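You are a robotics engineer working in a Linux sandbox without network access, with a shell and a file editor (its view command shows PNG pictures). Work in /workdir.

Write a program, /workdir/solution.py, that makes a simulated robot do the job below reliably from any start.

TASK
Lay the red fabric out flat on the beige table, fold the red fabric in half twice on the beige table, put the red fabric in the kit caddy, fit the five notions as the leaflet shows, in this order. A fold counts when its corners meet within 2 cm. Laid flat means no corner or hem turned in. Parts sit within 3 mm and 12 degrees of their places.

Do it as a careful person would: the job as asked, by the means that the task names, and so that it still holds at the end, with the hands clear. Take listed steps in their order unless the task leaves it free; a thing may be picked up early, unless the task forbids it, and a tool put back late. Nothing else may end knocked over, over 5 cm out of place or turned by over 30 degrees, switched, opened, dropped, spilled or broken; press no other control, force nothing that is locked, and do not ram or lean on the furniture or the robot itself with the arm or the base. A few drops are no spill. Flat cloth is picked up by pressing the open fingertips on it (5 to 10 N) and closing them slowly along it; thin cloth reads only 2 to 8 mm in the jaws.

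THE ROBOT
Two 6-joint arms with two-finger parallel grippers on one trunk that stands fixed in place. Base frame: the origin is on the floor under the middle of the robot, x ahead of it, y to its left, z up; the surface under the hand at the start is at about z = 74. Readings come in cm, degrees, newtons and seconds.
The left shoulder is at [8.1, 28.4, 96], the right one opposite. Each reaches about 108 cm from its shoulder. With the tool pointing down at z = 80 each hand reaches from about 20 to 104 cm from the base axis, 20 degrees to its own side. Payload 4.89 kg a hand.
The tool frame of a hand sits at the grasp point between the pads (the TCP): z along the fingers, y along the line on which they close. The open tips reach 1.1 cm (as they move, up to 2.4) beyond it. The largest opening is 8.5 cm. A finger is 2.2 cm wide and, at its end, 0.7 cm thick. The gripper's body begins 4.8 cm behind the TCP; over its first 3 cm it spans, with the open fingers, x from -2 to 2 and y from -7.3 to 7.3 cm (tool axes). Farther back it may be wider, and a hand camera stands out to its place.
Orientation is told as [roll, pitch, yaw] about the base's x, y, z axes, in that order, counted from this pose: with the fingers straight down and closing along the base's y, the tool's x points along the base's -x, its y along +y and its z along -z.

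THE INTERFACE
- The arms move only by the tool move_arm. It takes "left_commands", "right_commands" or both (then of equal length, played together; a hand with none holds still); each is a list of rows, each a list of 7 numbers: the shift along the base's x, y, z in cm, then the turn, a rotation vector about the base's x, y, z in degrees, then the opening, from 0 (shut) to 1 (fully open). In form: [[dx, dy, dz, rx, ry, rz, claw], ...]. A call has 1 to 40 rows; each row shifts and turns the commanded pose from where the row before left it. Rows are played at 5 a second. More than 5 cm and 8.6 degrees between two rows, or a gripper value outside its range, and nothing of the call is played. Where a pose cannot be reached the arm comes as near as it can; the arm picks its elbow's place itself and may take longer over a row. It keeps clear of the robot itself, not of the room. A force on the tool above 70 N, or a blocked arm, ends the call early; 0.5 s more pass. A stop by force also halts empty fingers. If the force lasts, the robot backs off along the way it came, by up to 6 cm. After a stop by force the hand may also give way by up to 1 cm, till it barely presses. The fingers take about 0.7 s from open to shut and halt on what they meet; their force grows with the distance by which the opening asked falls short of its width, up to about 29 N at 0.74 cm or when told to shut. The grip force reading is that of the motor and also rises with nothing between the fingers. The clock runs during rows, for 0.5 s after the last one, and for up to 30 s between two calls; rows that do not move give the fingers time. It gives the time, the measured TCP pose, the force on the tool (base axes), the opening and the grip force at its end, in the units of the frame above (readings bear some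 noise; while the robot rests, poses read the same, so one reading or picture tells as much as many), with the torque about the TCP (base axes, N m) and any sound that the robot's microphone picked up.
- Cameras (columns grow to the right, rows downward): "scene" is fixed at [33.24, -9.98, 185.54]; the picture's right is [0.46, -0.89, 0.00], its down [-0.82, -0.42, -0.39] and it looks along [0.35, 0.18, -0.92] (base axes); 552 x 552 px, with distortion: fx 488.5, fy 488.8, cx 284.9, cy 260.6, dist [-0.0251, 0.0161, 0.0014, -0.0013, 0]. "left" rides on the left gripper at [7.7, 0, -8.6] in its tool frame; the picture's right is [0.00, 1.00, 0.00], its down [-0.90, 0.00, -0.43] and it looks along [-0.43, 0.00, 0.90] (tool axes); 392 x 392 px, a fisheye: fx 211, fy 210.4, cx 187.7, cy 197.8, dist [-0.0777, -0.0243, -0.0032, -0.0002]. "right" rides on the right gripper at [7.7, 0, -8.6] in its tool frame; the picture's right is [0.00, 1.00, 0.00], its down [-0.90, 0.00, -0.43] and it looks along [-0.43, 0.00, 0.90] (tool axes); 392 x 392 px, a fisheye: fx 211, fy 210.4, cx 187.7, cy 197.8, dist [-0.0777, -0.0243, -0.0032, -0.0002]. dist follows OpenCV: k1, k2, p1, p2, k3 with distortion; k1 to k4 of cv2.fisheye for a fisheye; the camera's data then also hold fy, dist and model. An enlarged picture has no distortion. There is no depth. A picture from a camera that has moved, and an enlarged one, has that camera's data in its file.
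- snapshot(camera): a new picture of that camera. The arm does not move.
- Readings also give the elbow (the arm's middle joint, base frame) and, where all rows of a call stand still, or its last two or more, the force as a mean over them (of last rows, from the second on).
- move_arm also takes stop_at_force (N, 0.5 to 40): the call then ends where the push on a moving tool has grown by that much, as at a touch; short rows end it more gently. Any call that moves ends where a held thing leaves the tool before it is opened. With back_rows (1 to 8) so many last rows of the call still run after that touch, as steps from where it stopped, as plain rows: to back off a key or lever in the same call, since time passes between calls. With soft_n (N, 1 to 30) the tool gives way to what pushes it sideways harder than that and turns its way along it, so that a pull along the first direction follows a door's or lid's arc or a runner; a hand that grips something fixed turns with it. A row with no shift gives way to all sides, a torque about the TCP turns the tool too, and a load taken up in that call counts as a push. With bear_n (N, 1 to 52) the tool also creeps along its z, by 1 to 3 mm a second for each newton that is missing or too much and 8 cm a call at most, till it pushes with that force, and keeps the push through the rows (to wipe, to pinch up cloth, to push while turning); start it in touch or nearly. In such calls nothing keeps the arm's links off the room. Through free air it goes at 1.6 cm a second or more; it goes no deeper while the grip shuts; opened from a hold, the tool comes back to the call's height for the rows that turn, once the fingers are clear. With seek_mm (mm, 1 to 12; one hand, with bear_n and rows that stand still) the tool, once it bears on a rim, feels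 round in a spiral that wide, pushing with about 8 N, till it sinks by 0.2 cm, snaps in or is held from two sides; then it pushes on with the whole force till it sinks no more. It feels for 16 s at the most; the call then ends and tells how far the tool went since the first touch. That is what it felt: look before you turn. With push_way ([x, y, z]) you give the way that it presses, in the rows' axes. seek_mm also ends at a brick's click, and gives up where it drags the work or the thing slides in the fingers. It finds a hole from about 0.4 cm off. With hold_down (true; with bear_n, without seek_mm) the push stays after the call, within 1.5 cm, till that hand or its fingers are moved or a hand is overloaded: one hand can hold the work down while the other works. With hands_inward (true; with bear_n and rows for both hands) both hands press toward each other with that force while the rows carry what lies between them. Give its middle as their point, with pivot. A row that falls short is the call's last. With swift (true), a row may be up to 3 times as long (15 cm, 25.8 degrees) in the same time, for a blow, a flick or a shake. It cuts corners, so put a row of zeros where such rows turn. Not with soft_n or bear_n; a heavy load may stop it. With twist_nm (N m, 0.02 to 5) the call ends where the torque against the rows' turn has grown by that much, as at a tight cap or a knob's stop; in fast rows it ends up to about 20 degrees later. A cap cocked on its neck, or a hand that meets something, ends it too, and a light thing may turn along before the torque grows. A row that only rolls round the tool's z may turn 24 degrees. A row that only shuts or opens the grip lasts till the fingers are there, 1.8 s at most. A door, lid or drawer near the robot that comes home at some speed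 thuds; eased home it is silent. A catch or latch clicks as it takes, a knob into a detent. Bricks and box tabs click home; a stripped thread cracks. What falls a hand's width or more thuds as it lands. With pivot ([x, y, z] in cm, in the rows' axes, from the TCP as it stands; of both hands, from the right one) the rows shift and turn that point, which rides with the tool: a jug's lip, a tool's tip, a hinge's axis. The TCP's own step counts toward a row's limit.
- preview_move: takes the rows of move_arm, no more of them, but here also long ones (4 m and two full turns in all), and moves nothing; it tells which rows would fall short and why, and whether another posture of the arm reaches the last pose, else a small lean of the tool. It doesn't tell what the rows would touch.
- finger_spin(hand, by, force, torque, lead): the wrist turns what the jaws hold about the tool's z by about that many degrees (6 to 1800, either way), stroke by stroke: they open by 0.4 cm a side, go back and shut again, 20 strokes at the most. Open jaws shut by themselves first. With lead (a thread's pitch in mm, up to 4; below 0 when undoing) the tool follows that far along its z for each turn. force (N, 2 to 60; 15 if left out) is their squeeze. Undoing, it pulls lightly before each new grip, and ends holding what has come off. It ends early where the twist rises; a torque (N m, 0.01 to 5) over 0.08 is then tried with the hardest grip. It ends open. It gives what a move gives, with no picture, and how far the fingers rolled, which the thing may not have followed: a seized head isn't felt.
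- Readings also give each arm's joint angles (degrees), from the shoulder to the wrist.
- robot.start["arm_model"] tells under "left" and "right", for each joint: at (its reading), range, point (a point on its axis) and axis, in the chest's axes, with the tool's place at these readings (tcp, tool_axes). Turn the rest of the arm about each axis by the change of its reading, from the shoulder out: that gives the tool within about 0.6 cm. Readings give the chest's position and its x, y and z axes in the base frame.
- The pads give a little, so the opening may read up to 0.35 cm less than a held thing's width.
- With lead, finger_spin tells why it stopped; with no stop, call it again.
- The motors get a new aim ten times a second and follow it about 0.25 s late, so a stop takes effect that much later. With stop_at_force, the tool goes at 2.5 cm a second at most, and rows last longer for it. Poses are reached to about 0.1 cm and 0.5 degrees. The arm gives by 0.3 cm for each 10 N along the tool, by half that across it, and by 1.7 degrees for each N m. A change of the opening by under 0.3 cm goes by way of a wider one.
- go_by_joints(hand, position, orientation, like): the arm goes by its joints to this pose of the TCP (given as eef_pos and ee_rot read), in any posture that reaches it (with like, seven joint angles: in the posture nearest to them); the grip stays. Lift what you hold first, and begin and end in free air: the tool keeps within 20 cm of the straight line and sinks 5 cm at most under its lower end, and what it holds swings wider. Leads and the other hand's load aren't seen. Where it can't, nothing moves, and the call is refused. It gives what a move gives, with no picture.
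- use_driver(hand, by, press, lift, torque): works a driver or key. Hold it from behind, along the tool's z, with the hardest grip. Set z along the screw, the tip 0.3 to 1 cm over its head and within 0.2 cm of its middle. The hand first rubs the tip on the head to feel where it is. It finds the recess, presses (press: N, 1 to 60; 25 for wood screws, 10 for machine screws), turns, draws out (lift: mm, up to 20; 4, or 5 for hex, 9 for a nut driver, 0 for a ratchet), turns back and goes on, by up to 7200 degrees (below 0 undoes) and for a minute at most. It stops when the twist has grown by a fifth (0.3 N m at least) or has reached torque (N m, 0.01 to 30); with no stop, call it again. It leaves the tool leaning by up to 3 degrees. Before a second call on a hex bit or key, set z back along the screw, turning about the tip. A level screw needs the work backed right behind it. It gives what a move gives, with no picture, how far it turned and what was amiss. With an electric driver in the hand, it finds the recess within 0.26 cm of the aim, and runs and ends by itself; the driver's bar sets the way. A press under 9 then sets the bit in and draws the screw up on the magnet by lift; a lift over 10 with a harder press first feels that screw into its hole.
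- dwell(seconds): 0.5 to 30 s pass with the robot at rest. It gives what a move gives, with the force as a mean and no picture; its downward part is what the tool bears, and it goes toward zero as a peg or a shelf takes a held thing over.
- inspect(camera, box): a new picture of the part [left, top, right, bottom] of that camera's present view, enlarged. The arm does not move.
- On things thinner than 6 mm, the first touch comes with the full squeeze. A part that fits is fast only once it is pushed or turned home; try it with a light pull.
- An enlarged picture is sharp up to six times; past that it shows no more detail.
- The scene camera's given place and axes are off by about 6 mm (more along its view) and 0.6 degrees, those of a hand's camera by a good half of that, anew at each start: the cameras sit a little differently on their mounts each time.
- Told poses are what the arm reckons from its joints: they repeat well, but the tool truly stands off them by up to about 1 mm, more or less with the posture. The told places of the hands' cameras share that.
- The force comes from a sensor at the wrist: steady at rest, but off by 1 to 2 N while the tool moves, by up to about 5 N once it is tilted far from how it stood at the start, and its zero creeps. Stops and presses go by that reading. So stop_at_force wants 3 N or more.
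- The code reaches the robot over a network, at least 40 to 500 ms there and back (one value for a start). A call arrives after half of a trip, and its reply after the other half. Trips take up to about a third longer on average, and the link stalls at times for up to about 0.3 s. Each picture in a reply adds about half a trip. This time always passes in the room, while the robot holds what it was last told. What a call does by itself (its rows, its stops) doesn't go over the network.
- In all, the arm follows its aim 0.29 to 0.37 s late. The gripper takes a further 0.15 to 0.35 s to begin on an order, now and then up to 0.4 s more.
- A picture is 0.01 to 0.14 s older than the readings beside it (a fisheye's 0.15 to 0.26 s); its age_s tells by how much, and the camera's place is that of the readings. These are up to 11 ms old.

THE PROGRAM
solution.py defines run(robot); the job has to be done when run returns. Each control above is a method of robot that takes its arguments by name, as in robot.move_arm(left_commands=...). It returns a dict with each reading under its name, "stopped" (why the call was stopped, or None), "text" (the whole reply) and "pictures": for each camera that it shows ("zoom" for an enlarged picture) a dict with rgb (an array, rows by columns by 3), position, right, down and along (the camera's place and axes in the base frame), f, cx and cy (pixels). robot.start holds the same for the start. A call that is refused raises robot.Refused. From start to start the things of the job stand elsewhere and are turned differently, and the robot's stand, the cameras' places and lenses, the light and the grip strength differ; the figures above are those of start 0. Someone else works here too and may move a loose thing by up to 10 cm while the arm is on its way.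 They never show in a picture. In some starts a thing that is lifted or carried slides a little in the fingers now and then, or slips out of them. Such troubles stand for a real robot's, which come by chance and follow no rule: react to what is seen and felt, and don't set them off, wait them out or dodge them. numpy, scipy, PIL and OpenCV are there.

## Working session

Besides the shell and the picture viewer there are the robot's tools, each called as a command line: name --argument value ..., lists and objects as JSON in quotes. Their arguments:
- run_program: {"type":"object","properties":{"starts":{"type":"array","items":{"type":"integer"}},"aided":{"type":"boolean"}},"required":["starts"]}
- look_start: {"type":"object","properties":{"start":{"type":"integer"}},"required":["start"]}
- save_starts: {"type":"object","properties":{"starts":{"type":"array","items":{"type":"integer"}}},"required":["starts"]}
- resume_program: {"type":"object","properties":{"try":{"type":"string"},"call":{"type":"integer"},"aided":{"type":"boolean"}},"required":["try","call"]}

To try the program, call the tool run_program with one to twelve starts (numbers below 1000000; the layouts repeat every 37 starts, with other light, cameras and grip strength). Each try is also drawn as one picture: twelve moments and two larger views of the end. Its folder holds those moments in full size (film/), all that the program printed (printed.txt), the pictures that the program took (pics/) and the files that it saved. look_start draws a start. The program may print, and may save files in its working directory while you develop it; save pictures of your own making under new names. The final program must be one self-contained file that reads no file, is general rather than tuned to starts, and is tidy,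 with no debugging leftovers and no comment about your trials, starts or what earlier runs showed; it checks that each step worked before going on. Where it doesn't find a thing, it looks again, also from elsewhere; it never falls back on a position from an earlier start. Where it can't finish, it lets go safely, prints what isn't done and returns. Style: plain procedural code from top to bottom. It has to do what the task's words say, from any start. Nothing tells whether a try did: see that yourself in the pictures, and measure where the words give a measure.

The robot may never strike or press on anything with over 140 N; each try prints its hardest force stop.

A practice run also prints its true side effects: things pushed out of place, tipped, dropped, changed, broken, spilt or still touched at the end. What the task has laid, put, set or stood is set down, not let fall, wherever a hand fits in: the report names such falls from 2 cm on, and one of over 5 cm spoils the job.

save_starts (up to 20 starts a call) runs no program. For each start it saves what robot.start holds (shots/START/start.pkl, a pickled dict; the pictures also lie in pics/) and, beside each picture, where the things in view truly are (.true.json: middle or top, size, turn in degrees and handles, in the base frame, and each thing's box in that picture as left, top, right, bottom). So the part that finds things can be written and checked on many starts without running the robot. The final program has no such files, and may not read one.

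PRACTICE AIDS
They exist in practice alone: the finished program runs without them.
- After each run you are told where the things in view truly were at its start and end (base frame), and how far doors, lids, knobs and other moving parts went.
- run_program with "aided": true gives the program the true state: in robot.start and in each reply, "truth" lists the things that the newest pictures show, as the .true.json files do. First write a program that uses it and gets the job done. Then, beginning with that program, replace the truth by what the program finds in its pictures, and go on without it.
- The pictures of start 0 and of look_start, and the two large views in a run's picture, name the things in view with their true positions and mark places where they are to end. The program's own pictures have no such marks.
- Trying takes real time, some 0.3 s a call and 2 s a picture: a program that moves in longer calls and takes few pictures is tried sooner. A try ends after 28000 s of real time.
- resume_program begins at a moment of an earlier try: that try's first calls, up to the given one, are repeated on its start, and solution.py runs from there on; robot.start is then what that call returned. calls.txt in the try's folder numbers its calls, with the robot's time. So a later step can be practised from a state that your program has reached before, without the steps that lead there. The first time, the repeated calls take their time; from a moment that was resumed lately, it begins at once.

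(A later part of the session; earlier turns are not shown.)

```bash
cd /workdir && cat src/e_fold.py src/f_run.py
```

```text
# ---------------------------------------------------------------- folding and stowing the fabric

OVERHANG = 1.7  # how far a hem is slid over the table's edge, so that a finger gets under it
OFF_MIDDLE = 3.9  # the packet is gripped this much nearer its four loose corners, so that none of them flops over


def print_at(corner, near, far, height):
    """The fabric's print in the square from near to far inside a corner, its rows along the long hem; its points."""
    long, short = sorted((heading(corner["inward"] + turn) for turn in (-45, 45)), key=lambda way: abs(way[0]))
    steps = np.arange(near, far, 0.1)
    points = above(corner["place"], height) + steps[:, None, None] * [*long, 0] + steps[:, None] * [*short, 0]
    red, green, _ = cv2.split(sample(KNOWN["view"], KNOWN["view"]["rgb"], points))
    return cv2.GaussianBlur(green / (red + 5), (0, 0), 1.5), points


def note_prints(line):
    """Remember the print at each corner of the flat fabric: by it, a corner is found on top of other layers."""
    KNOWN["prints"] = {(way, hand): print_at(corner, 0.5, 5.5, 0.2)[0]
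                       for way in (1, -1) for hand, corner in straight_hem(line, way).items()}


def corner_offset(which, expected, height):
    """How far one of the fabric's own corners lies from where it is expected; None if it isn't there whole."""
    shown, points = print_at(expected, -4, 9.5, height)
    likeness = cv2.matchTemplate(shown[5:, 5:], KNOWN["prints"][which], cv2.TM_CCOEFF_NORMED)
    best = np.unravel_index(likeness.argmax(), likeness.shape)
    return points[best][:2] - expected["place"] if likeness[best] > 0.88 else None


def hem_grip(point, inward, tilt, roll, gap=0.0, flip=-90):
    """The waypoint that puts the lower finger's inner tip on a point, the fingers tilted toward inward."""
    leaning = lean(inward, tilt, inward)
    turned = leaning * rpy(roll=roll) * rpy(yaw=flip)
    offset = leaning.apply([gap / 2, 0, 1.1 * abs(np.sin(np.radians(roll)))])
    return point + offset + tip_reach(gap) * turned.apply(UP), turned, gap


def scoop_ways(edge, inward, tilt, roll, flip=-90):
    """Ways to a hem that juts over the table's edge: one brings a finger up under it, one shuts the jaws on it.

    The steeper the fingers, the wider they open to clear the table and the sooner they rise to lift the hem.
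    """
    def waypoint(inside, height, gap):
        return hem_grip(above(edge[:2] + inside * heading(inward), height), inward, tilt, roll, gap, flip)

    wide, short = np.interp(tilt, (30, 45), (8, 6)), np.interp(tilt, (30, 45), (1.4, 0.45))
    steps = ((-4, 3), (-3.6, -2.6), (-short, -2.8), (-0.45, -0.5), (-0.3, 0.5), (0.3, 0.75))
    under = [waypoint(*step, wide) for step in steps]
    gaps = [*np.linspace(wide, 0, round(1.5 * wide)), 0]
    return under, [(*waypoint(0.3, 0.75, before)[:2], gap) for before, gap in zip(gaps, gaps[1:])]


def scoop(ways):
    """Take hems from the table's edge along each hand's pair of ways; unless all hands hold, back out again."""
    move({hand: [rise(hand, 12), (under[0][0] + 6 * UP, *under[0][1:]), under[0]] for hand, (under, _) in ways.items()})
    move({hand: under for hand, (under, _) in ways.items()}, step=1, rest=1)
    move({hand: shut for hand, (_, shut) in ways.items()}, rest=3)
    if all(map(holds_fabric, ways)):
        return True
    move({hand: [*shut[::-1], (), (), under[0]] for hand, (under, shut) in ways.items()}, step=1)
    return False


def first_reachable(hand, plans):
    """Of some plans (scoop ways, then a further way), the first that the arm can follow."""
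    for (under, shut), way in plans:
        if reachable({hand: [rise(hand, 12), *under, (under[1][0] - 0.8, *under[1][1:]), shut[-1], *way]}):
            return (under, shut), way
    raise RuntimeError("the fabric lies out of reach")


def lay_hem_down(hands, inward):
    """Open the jaws a little and sweep on, so that the hem slips out and falls flat."""
    move({hand: [(None, None, 2.1)] for hand in hands}, rest=3)
    ways = {}
    for hand in hands:
        beyond = position(hand) + [*(4 * heading(inward)), 0.7]
        ways[hand] = [eased(hand, place, orientation(hand)) for place in (beyond, beyond + 5 * UP)]
    move(ways, step=1)


def hem_turn(end, landing, side, tilt, back, roll):
    """The plan to scoop up the near hem close to its end and to turn it over in an arc till it is at landing."""
    y = end - side * (3.2 - 1.2 * np.tan(np.radians(roll)))
    arc = []
    for share in np.linspace(0, 1, 11)[1:]:
        point = on_table(0.3 + (landing - 0.3) * share, y, 0.8 + 10.5 * np.sin(np.pi * share))
        arc.append(hem_grip(point, 0, tilt - (tilt + back) * share, roll * side, flip=-90 * side))
    return scoop_ways(on_table(0, y), 0, tilt, roll * side, -90 * side), arc


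def corner_drag(hand, corner):
    """How far along x a far corner has moved from that place, as the hand over it sees."""
    middle = corner - (0, 2 * SIDE[hand])
    points = grid(middle - (4, 1), middle + (2, 1), 0.2, 0.1)
    patch = fabric_patch(snapshot(hand), points)
    return np.median(patch.sum(0)) * 0.1 - 4 - BLUR if patch[0].any() else 0


def aimed_anew(hand, arc, corner):
    """The rest of an arc, corrected for fabric that the closing jaws have drawn over the table's edge."""
    shifts = np.linspace(0, 1.5 * corner_drag(hand, corner), len(arc) + 1)[1:]
    aimed = [(place + (shift, 0, 0), *rest) for shift, (place, *rest) in zip(shifts, arc)]
    return aimed if reachable({hand: aimed}) else arc


def fold_lengthwise(line):
    """Fold the near long hem onto the far one. Gives the fabric's outline afterward."""
    deep = box_of(line, 0)[2]
    slide_hem(straight_hem(line, -1), -OVERHANG, -1)
    line = look_at_fabric()
    move({hand: stand_by(hand) for hand in HANDS})
    far_hem, ways, arcs = straight_hem(line, 1), {}, {}
    for hand, side in SIDE.items():
        corner = far_hem[hand]["place"] - KNOWN["table"]
        overhang = deep - corner[0]
        if abs(overhang - OVERHANG) > 0.8:
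            return line
        ways[hand], arcs[hand] = first_reachable(hand, [
            hem_turn(corner[1], corner[0] - overhang - 1.0, side, tilt, back, roll)
            for tilt, back in ((45, 20), (38, 10), (30, 0)) for roll in (0, 15, -15, 30, -30, 45)])
    if scoop(ways):
        move({hand: arcs[hand][:6] for hand in HANDS}, step=1.5, rest=2)
        move({hand: aimed_anew(hand, arcs[hand][6:], far_hem[hand]["place"]) for hand in HANDS}, step=1.5, rest=1)
        lay_hem_down(HANDS, 0)
        iron_hems(look_at_fabric(), [1])
    return look_at_fabric()


def fold_crosswise(line):
    """Fold the strip's right end onto its left end. Gives the fabric's outline afterward."""
    middle, turn, long, _ = box_of(line, 90)
    goal = above((middle[0], KNOWN["table"][1] + 3.8 - OVERHANG), 0)
    slide({"right": (middle + (3.8 - long / 2) * heading(turn), goal, turn)}, WIDE, 90 - turn)
    line = look_at_fabric()
    middle, turn, long, _ = box_of(line, 90)
    end = middle + long / 2 * heading(turn)
    lying = (end[1] - KNOWN["table"][1]) / heading(turn)[1]
    if abs(long - lying - OVERHANG) > 0.8:
        return line
    move({"left": stand_by("left")})
    edge, landing = end - lying * heading(turn), lying - OVERHANG - 1.5
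    peel = [(2, 4, 55), (8, 7, 55), (22, 9, 55), (landing - 5.4, 6, 55), (landing - 1.4, 3.5, 55),
            (landing, 1.6, 50), (landing, 1.55, 12), (landing, 1.5, -25)]
    ways, way = first_reachable("right", [
        (scoop_ways(edge, turn, 55, roll),
         [hem_grip(above(edge + inside * heading(turn), height), turn, tilt, roll) for inside, height, tilt in peel])
        for roll in (0, -15, -30, 15, -45)])
    if scoop({"right": ways}):
        move({"right": way}, step=1.5, rest=1)
        lay_hem_down(["right"], turn)
        iron("left", straight_hem(look_at_fabric(), 1)["left"])
    return look_at_fabric()


def has_size(line, folds):
    """Whether the fabric covers the rectangle that so many folds leave, and hardly more."""
    turn, size = box_of(line, 90)[1], (LONG / folds, SHORT / 2)
    excess = np.ptp(line @ np.transpose([heading(turn), heading(turn + 90)]), axis=0) - size
    return -1.5 < excess[0] < 1.7 and -1.2 < excess[1] < 0.8 * folds and area_of(line) > 0.9 * np.prod(size)


def corners_meet(which, corner, height, slack):
    """Whether the latest view shows one of the fabric's own corners on top, within slack (x, y) of the outline's.

    Once the print has failed to show a corner several times, the outline alone has to do.
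    """
    offset = corner_offset(which, corner, height)
    KNOWN["unseen"] += offset is None
    return KNOWN["unseen"] > 3 if offset is None else np.all(abs(offset) < slack)


def fold_twice(line):
    """Fold the flat fabric in half twice. Gives its outline, or None if a fold came out untidy."""
    note_prints(line)
    line = fold_lengthwise(line)
    ends = straight_hem(line, 1)
    if not (has_size(line, 1) and all(corners_meet((-1, hand), ends[hand], 0.4, (1.7, 1.1)) for hand in HANDS)):
        return None
    for _ in range(3):
        if has_size(line, 1):
            line = fold_crosswise(line)
    even = has_size(line, 2) and corners_meet((1, "right"), straight_hem(line, 1)["left"], 0.9, (1.1, 1.7))
    return line if even else None


def take_packet(line, open_end):
    """Turn the packet's open end over the table's edge and grip all its layers. Gives its way into the tray."""
    middle, turn, long, _ = box_of(line, open_end)
    slide({"left": (middle + (long / 2 - 9) * heading(turn), on_table(8.5 - OVERHANG, LANE + 14), turn - 270)},
          WIDE, 180 - turn)
    middle, turn, _, _ = box_of(look_at_fabric(), 0)
    move({"right": stand_by("right")})
    middle += OFF_MIDDLE * heading(turn + 90)
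    edge = middle + (KNOWN["table"][0] - middle[0]) / heading(turn)[0] * heading(turn)
    lift = [(above(edge + (x, 0), height), turn, tilt) for x, height, tilt in ((2, 6, 30), (7, 16, 10), (17, 27, 0))]
    caddy = KNOWN["caddy"]
    lay = [(placed(caddy, above((TRAY_MIDDLE - OFF_MIDDLE + (height - 1) / 5.3, y), height)), caddy[2] + 90, tilt)
           for y, height, tilt in ((11, 27, 0), (12, 21.5, 0), (8, 19, 5), (3, 16, 15), (-4, 9.5, 25), (-7.3, 2.2, 32))]
    ways, way = first_reachable("left", [
        (scoop_ways(edge, turn, 45, roll), [eased("left", *hem_grip(*pose, roll)[:2]) for pose in lift + lay])
        for roll in (0, 15, 30)])
    return way if scoop({"left": ways}) else None


def look_at_tray():
    """The outline of the fabric in and around the caddy, or None."""
    tray = placed(KNOWN["caddy"], above((TRAY_MIDDLE, 0), TRAY_FLOOR))
    move({"left": [rise("left", 16)]})
    hover("left", tray + (6, 0, 22), rpy())
    KNOWN["view"] = snapshot("left")
    return fabric_outline(KNOWN["view"], tray - (30, 25, 0), tray + (20, 30, 0), TRAY_FLOOR + 0.7)


def lies_in_tray(line):
    if line is None:
        return False
    axes = np.transpose([heading(KNOWN["caddy"][2]), heading(KNOWN["caddy"][2] + 90)])
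    inside = np.all(abs((line - KNOWN["caddy"][:2]) @ axes - (TRAY_MIDDLE, 0)) < (10.5, HALF_WIDTH))
    return inside and has_size(line, 2)


def fetch_fabric():
    """Take fabric that lies badly in or by the caddy back to the free part of the table."""
    for inward in (-90, 0, -45):
        line = look_at_tray()
        if line is None:
            return
        if pinch("left", dict(place=line.mean(0), inward=inward), 0, TRAY_FLOOR):
            move({"left": [rise("left", 25), rise("left", 50)]}, step=2)
            move({"left": [eased("left", on_table(19, LANE, 50), orientation("left"))]}, step=2)
            put_fabric_down()
            return


def stow_packet(line):
    """Lay the folded fabric in the caddy's tray. Tells whether it lies there, still folded."""
    find_caddy()
    way = take_packet(line, 90) or take_packet(look_at_fabric(), 180) or take_packet(look_at_fabric(), 180)
    if not way:
        return False
    move({"left": way}, step=1.5, rest=1)
    back = heading(KNOWN["caddy"][2] - 90)
    move({"left": [(position("left") + [*(-0.8 * back), 0.5], None, 4.0)]}, rest=3)
    move({"left": [position("left") + [*(far * back), up] for far, up in ((1.5, 0.7), (2.8, 3), (3, 10))]}, step=1)
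    line = look_at_tray()
    if lies_in_tray(line):
        iron("left", straight_hem(line, -1)["right"], TRAY_FLOOR)
        line = look_at_tray()
    return lies_in_tray(line) and corners_meet((1, "right"), straight_hem(line, -1)["right"], 1.9, (1.1, 1.5))


def put_fabric_away():
    """Lay the fabric flat, fold it and put it in the tray; where a step comes out untidy, begin anew."""
    for _ in range(8):
        line = spread_fabric()
        try:
            line = fold_twice(line)
            if line is None:
                continue
            if stow_packet(line):
                return
        except RuntimeError as trouble:
            print(f"Beginning anew with the fabric, as {trouble}.")
            put_fabric_down()
        fetch_fabric()
    raise RuntimeError("the fabric wouldn't come into the tray evenly folded")


# ---------------------------------------------------------------- the job

def get_ready():
    """Find the caddy, the table and the fabric, and make room for spreading it."""
    find_caddy(calibrate=True)
    KNOWN["mat"] = KNOWN["caddy"][1]
    move({"left": [(above(KNOWN["caddy"], 30), rpy())]})
    find_table()
    KNOWN["heap"] = heap_points(look_at_fabric())
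    move({"right": stand_by("right")})
    clear_table()
    KNOWN["heap"] = []


def withdraw():
    """Set down whatever a hand still holds, and lift both hands clear."""
    for hand in HANDS:
        try:
            if KNOWN["gap"][hand] == 0 and opening(hand) > 0.06:
                move({hand: [above(position(hand), 3)]}, step=0.5, stop_at_force=4)
                move({hand: [(None, None, opening(hand) + 1.5)]}, rest=3)
            move({hand: [rise(hand, 25)]}, step=2)
        except (RuntimeError, KNOWN["robot"].Refused) as trouble:
            print(f"The {hand} hand isn't clear: {trouble}.")


def run(robot):
    begin(robot)
    to_do = ["lay the fabric flat, fold it twice, put it in the caddy", *(f"fit the {name}" for name in NOTIONS)]
    try:
        get_ready()
        put_fabric_away()
        to_do.pop(0)
        for name in NOTIONS:
            fit_notion(name)
            to_do.pop(0)
        print("The fabric is folded and in the caddy, and the five notions are fitted.")
    except (RuntimeError, robot.Refused) as trouble:
        print(f"Stopped, as {trouble}. Not done: {', '.join(to_do)}.")
    withdraw()
```

```bash
cd /workdir && cat src/c_notions.py
```

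```text
# ---------------------------------------------------------------- finding the notions

def tint_map(picture, name, points, tint):
    """Which points show the tint. The thimble mirrors the wood it stands on and is much like the tape measure."""
    colour = sample(picture, picture["colour"], points)
    if name != "thimble":
        return tinted(colour, tint)
    hidden = np.zeros(picture["rgb"].shape[:2], np.uint8)
    if "tape measure" in KNOWN["places"]:
        middle = KNOWN["places"]["tape measure"]
        shape = [above(middle + 2.9 * heading(angle), z) for angle in range(0, 360, 30) for z in (0, 3.4)]
        cv2.fillConvexPoly(hidden, cv2.convexHull(project(picture, shape).clip(-9999, 9999).astype(np.int32)), 1)
    return (tinted(colour, tint) | tinted(colour, BRASS_ON_WOOD)) & (sample(picture, hidden, points) < 0.5)


def survey_notions(shift=0):
    """Rough places of the loose notions: where most views agree on each one's tint."""
    caddy = KNOWN["caddy"][:2]
    pictures = []
    for offset in ((-2, -25), (10, -18), (-2, -6), (-2, 8), (12, 20), (-2, 28)):
        hover("left", above(caddy + offset + (shift, 0), 18), rpy())
        pictures.append(snapshot("left"))
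    for name, notion in NOTIONS.items():
        if name in KNOWN["fitted"]:
            continue
        votes, tint = 0, TOMATO if name == "pincushion" else notion["tint"]
        for height in (notion["mark"], notion["mark"] / 2 + 0.5):
            points = grid((KNOWN["table"][0], caddy[1] - 60), caddy + (26, 50), height, 0.2)
            votes += sum(tint_map(picture, name, points, tint) & in_view(picture, points) for picture in pictures)
        votes = ndimage.gaussian_filter(votes.astype(float), 2 * notion["radius"] + 1)
        if votes.max() > 0.8:
            KNOWN["places"][name] = points.reshape(-1, 3)[votes.argmax(), :2]


def on_caddy(place):
    x, y, _ = rpy(yaw=-KNOWN["caddy"][2]).apply([*(place - KNOWN["caddy"][:2]), 0])
    return x > -4 and abs(y) < HALF_WIDTH


def mark_height(name, place):
    """About how high a notion's tinted part is if it stands at that place."""
    return NOTIONS[name]["mark"] + STRIP_TOP * on_caddy(place)


def tinted_outline(picture, name, near):
    """Outline, on the plane of its mark, of the patch that has the notion's tint and size; or None."""
    points = grid(near - 14, near + 14, mark_height(name, near), 0.05)
    tint = on_caddy(near) and NOTIONS[name].get("on_wood") or NOTIONS[name]["tint"]
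    shown = tint_map(picture, name, points, tint) & (points[..., 0] > KNOWN["table"][0] - 2)
    shown = cv2.morphologyEx(shown.astype(np.uint8), cv2.MORPH_OPEN, np.ones((3, 3)))
    shown = cv2.morphologyEx(shown, cv2.MORPH_CLOSE, np.ones((9, 9)))
    contours, _ = cv2.findContours(shown, cv2.RETR_EXTERNAL, cv2.CHAIN_APPROX_SIMPLE)
    hulls = [(points[0, 0, :2] + 0.05 * cv2.convexHull(contour)[:, 0, ::-1]).astype(np.float32)
             for contour in contours]
    least, most = NOTIONS[name]["area"]
    hulls = [hull for hull in hulls if least < cv2.contourArea(hull) < most]
    return min(hulls, key=lambda hull: length(middle_of(hull) - near), default=None)


def middle_of(polygon):
    moments = cv2.moments(polygon)
    return np.array([moments["m10"], moments["m01"]]) / moments["m00"]


def cap_direction(name, middle, views):
    """If a pen-shaped notion lies on its side, the angle from its foot to its white end; else None."""
    notion = NOTIONS[name]
    moments = [cv2.moments(hull) for _, hull in views]
    first, second = (angle_of((each["mu20"] - each["mu02"], 2 * each["mu11"])) / 2 for each in moments)
    if "barrel" not in notion or abs(wrap(first - second, 180)) > 25:
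        return None

    def whiteness(angle):
        beyond = [[middle + [*(along * heading(angle) + across * heading(angle + 90)), 0]
                   for along in notion["barrel"] / 2 + np.linspace(0.6, 1.6, 11)]
                  for across in (-notion["radius"] - 0.4, 0, notion["radius"] + 0.4)]
        return sum(np.median(sample(picture, picture["rgb"][..., 2], beyond), 1) @ (-1, 2, -1) for picture, _ in views)

    axis = (first + wrap(second, 180, first)) / 2
    return max((axis, axis + 180), key=whiteness)


def ground_level(picture, place, radius):
    """How high the ground around a place is: that of the dark mat, of the table or in between."""
    ring = np.array([[above(place + radius * heading(angle), MAT_TOP) for angle in range(0, 360, 10)]])
    colour = sample(picture, picture["colour"], ring)[0]
    ground = colour[colour.min(1) > 0.72 * colour.max(1)]
    return MAT_TOP * (np.mean((ground[:, 2] > 1.06 * ground[:, 0]) & (ground.max(1) < 120)) if len(ground) else 0.5)


def sight_notion(name):
    """Look at a notion from two sides. Gives the middle of its tinted part and the ground's height, or None."""
    near, views, sightings = KNOWN["places"][name], [], []
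    for side in (-6, 6):
        hover("left", above(near + (0, side), 11), rpy())
        picture = close_up("left", above(near, 2.5), (4, 4, 3))
        hull = tinted_outline(picture, name, near)
        if hull is None or length(middle_of(hull) - near) > 2:
            hull = tinted_outline(snapshot("left"), name, near)
            if hull is None:
                del KNOWN["places"][name]
            else:
                KNOWN["places"][name] = middle_of(hull)
            return None
        views.append((picture, hull))
        sightings.append((picture, above(middle_of(hull), mark_height(name, near))))
    middle = crossing(sightings)
    KNOWN["places"][name], KNOWN["lying"][name] = middle[:2], cap_direction(name, middle, views)
    foot = middle[2] - TABLE - NOTIONS[name]["mark" if KNOWN["lying"][name] is None else "radius"]
    if foot > 1:
        return middle, min(foot, STRIP_TOP)
    return middle, ground_level(picture, middle[:2], NOTIONS[name]["radius"] + 0.5)


def find_notion(name):
    for attempt in range(6):
        if name not in KNOWN["places"]:
            survey_notions(shift=2 * attempt)
        sighting = name in KNOWN["places"] and sight_notion(name)
        if sighting:
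            return sighting
    raise RuntimeError(f"the {name} wasn't found")


# ---------------------------------------------------------------- handling the notions

def obstacles(name):
    """Rows of x, y, radius and height for all that stands near the notions, but for this one."""
    found = [[*seat_of("thimble"), 0.8, TRAY_RIM]] + [[*place, 3.5, 3.5] for place in KNOWN["heap"]]
    for x in np.arange(-3, 24.1, 1.5):
        for y in np.linspace(1 - HALF_WIDTH, HALF_WIDTH - 1, 18):
            found.append([*placed(KNOWN["caddy"], [x, y, 0])[:2], 1.1, STRIP_TOP if x < 4 else TRAY_RIM])
    for neighbour in set(KNOWN["places"]) - {name}:
        place, notion, cap = KNOWN["places"][neighbour], NOTIONS[neighbour], KNOWN["lying"].get(neighbour)
        foot = SEAT_FLOOR if neighbour in KNOWN["fitted"] else MAT_TOP
        if cap is None:
            found.append([*place, notion["radius"], foot + notion["height"]])
        else:
            found += [[*place + along * heading(cap), notion["radius"], foot + 2 * notion["radius"]]
                      for along in range(-2, 5)]
    return np.array(found)


def seat_of(name):
    return placed(KNOWN["caddy"], [0, NOTIONS[name]["seat"], 0])[:2]


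def hand_room(things, place, turned, gap):
    """Least distance from the things to the fingers, the gripper's body and its camera at that pose."""
    shape = [(x, y, z) for x in (-5, -7.5, -10) for y in (-2.5, 0, 2.5) for z in (6.5, 11)]
    for back in np.arange(0, 14, 0.5):
        wide = np.interp(back, (3.4, 3.5, 10, 10.5), (1.15, 2, 2, 4))
        spread = min(gap / 2 + 0.8 + 0.17 * back + 0.7 * max(back - 3.2, 0), 7.3)
        shape += [(x, y, back - tip_reach(gap)) for x in (-wide, 0, wide) for y in np.linspace(-spread, spread, 9)]
    points = place + turned.apply(shape)
    beside = np.linalg.norm(points[:, None, :2] - things[:, :2], axis=2) - things[:, 2]
    return np.maximum(beside, points[:, 2:] - TABLE - things[:, 3]).min()


def holds(name):
    return -0.8 < opening("left") - 2 * NOTIONS[name]["radius"] < 0.25


def let_go(gap):
    move({"left": [(None, None, gap)]}, rest=2)
    move({"left": [position("left") + 3 * UP]}, step=0.8)
    move({"left": [above(position("left"), 12)]})


def grip_notion(name, place, turned, gap):
    """Come down over a notion and close on it. Tells whether the jaws hold something of its width."""
    move({"left": [(above(place, 12), turned, gap), place + 2.5 * UP]}, rest=1)
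    if move({"left": [place + 0.3 * UP]}, step=0.5, stop_at_force=5):
        move({"left": [above(place, 12)]})
        return False
    move_exactly("left", place, turned)
    move({"left": [(None, None, gap - 0.6), (None, None, gap - 1.2), (None, None, 0)]}, rest=2)
    if holds(name):
        return True
    let_go(gap)
    return False


def plan_grip(name, middle, ground):
    """The grip with most room: that room, the pose, and the TCP's height over the foot once upright."""
    notion, things, cap = NOTIONS[name], obstacles(name), KNOWN["lying"][name]
    gap, reach = 2 * notion["radius"] + 1.2, tip_reach(2 * notion["radius"])
    if cap is None:
        hang = notion["grip"] + reach
        grips = [((above(middle, ground + hang), rpy(yaw=yaw), gap), hang)
                 for yaw in sorted(range(-45, 135, 15), key=lambda yaw: abs(yaw - 90))]
    else:
        grips = []
        for tilt, flip in ((45, 0), (30, 0), (20, 180)):
            turned, axis = lean(cap, -tilt, cap + flip), ground + 0.85 + 0.5 * np.sin(np.radians(tilt))
            place = above(middle[:2] + 1.3 * heading(cap), axis) + (reach - 0.4) * turned.apply(UP)
            hang = notion["barrel"] / 2 + 1.3 + (reach - 0.4) * np.sin(np.radians(tilt))
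            if reachable({"left": [(above(place, 12), turned), place]}):
                grips.append(((place, turned, gap), hang))
    if not grips:
        raise RuntimeError(f"the {name} lies out of reach")
    return max(((hand_room(things, *pose), pose, hang) for pose, hang in grips), key=lambda grip: min(grip[0], 0.8))


def carry(name, hang, goal, height, turned):
    """Carry the held notion till its foot is that high over goal, keeping it as low as the way allows."""
    things, start = obstacles(name), position("left")[:2]
    margin = things[:, 2] + NOTIONS[name]["radius"] + 1 + 0.35 * things[:, 3]

    def route(via):
        stops = np.vstack([np.linspace(first, last, int(length(last - first) / 1.5) + 2)
                           for first, last in ((start, via), (via, goal))])
        close = np.linalg.norm(stops[:, None] - things[:, :2], axis=2) < margin
        return np.column_stack([stops, np.max(close * (things[:, 3] + 0.4), axis=1) + 0.8])

    vias = [(start + goal) / 2 + (x, y) for x in range(-12, 13, 4) for y in range(-12, 13, 6)]
    best = min((route(via) for via in vias if KNOWN["table"][0] + 3 < via[0] < KNOWN["caddy"][0] + 9),
               key=lambda stops: np.sum(1 + np.maximum(stops[:, 2] - 3, 0) ** 2))
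    way = [(above(stop, stop[2] + hang), turned) for stop in best]
    move({"left": [way[0][0], *way, above(goal, height + hang)]}, step=2, rest=1)
    return holds(name)


def free_spots(name):
    """Level places for a notion that are out of the fabric's way and clear of all else, the nearest first."""
    things, front, middle = obstacles(name), KNOWN["table"][0], KNOWN["mat"]
    spots = [np.array([front + x, middle + y]) for x in (5, 7, 9) for y in range(-10, 12, 2)]
    spots += [np.array([front + x, middle + y]) for x in range(6, 30, 4) for y in range(20, 42, 4)]
    wanted = NOTIONS[name]["radius"] + np.where(things[:, 2] == 1.1, 1.8, 3.5)
    roomy = [spot for spot in spots if np.all(np.linalg.norm(things[:, :2] - spot, axis=1) - things[:, 2] > wanted)]
    return sorted(roomy, key=lambda spot: length(spot - position("left")[:2]))


def set_down(name, hang):
    """Lower the held notion till it stands, and let go of it."""
    if holds(name):
        move({"left": [above(position("left"), hang - 1)]}, step=0.15, stop_at_force=3)
    KNOWN["places"][name], KNOWN["lying"][name] = position("left")[:2], None
    let_go(2 * NOTIONS[name]["radius"] + 1.2)


def set_aside(name, hang):
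    carry(name, hang + 1.2, free_spots(name)[0], 0.8, rpy(yaw=90))
    set_down(name, hang)


def stand_up(name, hang):
    """Turn the held notion, which lay on its side, upright and stand it on a free spot."""
    things, cap = obstacles(name), KNOWN["lying"][name]
    move({"left": [above(position("left"), 12)]}, step=2)
    for spot, toward in [(spot, toward) for spot in free_spots(name) for toward in (-20, -50, 10, -90)]:
        turned = lean(toward, 90, toward - cap) * orientation("left")
        ways = {"left": [(above(spot, 9 + hang), turned), above(spot, 1.2 + hang)]}
        if hand_room(things, above(spot, hang), turned, 4) > 1.5 and reachable(ways):
            move(ways, step=2.5, rest=1)
            set_down(name, hang)
            return
    raise RuntimeError(f"there is no room to stand the {name} up")


def take_notion(name, make_room=True):
    """Find a notion and pick it up, upright. Gives the TCP's height over its foot."""
    for attempt in range(8):
        middle, ground = find_notion(name)
        room, pose, hang = plan_grip(name, middle, ground)
        near = sorted((length(place - middle[:2]) - NOTIONS[neighbour]["radius"], neighbour)
                      for neighbour, place in KNOWN["places"].items() if neighbour not in (name, *KNOWN["fitted"]))
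        if make_room and attempt < 3 and room < 0.1 and near and near[0][0] < 7:
            set_aside(near[0][1], take_notion(near[0][1], make_room=False))
        elif grip_notion(name, *pose):
            if KNOWN["lying"][name] is None:
                return hang
            stand_up(name, hang)
    raise RuntimeError(f"the {name} couldn't be picked up")


def insert(name, hang):
    """Put the held notion into its seat and push it home. Tells whether it went all the way."""
    entry, floor = (TRAY_RIM, STRIP_TOP) if name == "thimble" else (STRIP_TOP, SEAT_FLOOR)
    turned = rpy(yaw=KNOWN["caddy"][2] + 90)

    def proud():
        return position("left")[2] - TABLE - hang - floor

    if not carry(name, hang, seat_of(name), entry + 1.2, turned):
        return False
    move_exactly("left", above(seat_of(name), entry + 1.2 + hang), turned)
    move({"left": [above(position("left"), floor - 1 + hang)]}, step=0.15, stop_at_force=8)
    if holds(name) and proud() > 0.4:
        KNOWN["readings"] = KNOWN["robot"].move_arm(left_commands=[[0] * 7] * 5, bear_n=9, seek_mm=4)
    return holds(name) and abs(proud()) < 0.55


def sits_in_seat(name):
    """Look whether a notion sits in its seat, and note it as fitted if so."""
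    find_caddy(hidden=[name])
    middle, _ = find_notion(name)
    if length(middle[:2] - seat_of(name)) < 0.65 and middle[2] - TABLE < NOTIONS[name]["seated"]:
        KNOWN["fitted"].append(name)
        KNOWN["lying"][name] = None
    return name in KNOWN["fitted"]


def fit_notion(name):
    """Fit a notion into its seat. After a miss it is first stood on a free spot, where it comes level again."""
    for _ in range(5):
        hang = take_notion(name)
        if insert(name, hang) or not holds(name):
            KNOWN["places"][name] = position("left")[:2]
            let_go(2 * NOTIONS[name]["radius"] + 0.6)
            if sits_in_seat(name):
                return
            hang = take_notion(name)
        set_aside(name, hang)
        find_caddy()
    raise RuntimeError(f"the {name} wouldn't go into its seat")


def clear_table():
    """Set aside the notions that stand where the fabric is to be spread."""
    survey_notions()
    for name in NOTIONS:
        if name not in KNOWN["places"]:
            find_notion(name)
    for _ in range(10):
        name = min(KNOWN["places"], key=lambda name: KNOWN["places"][name][1] - NOTIONS[name]["radius"])
        if KNOWN["places"][name][1] - NOTIONS[name]["radius"] > KNOWN["mat"] - 16:
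            return
        set_aside(name, take_notion(name))
```

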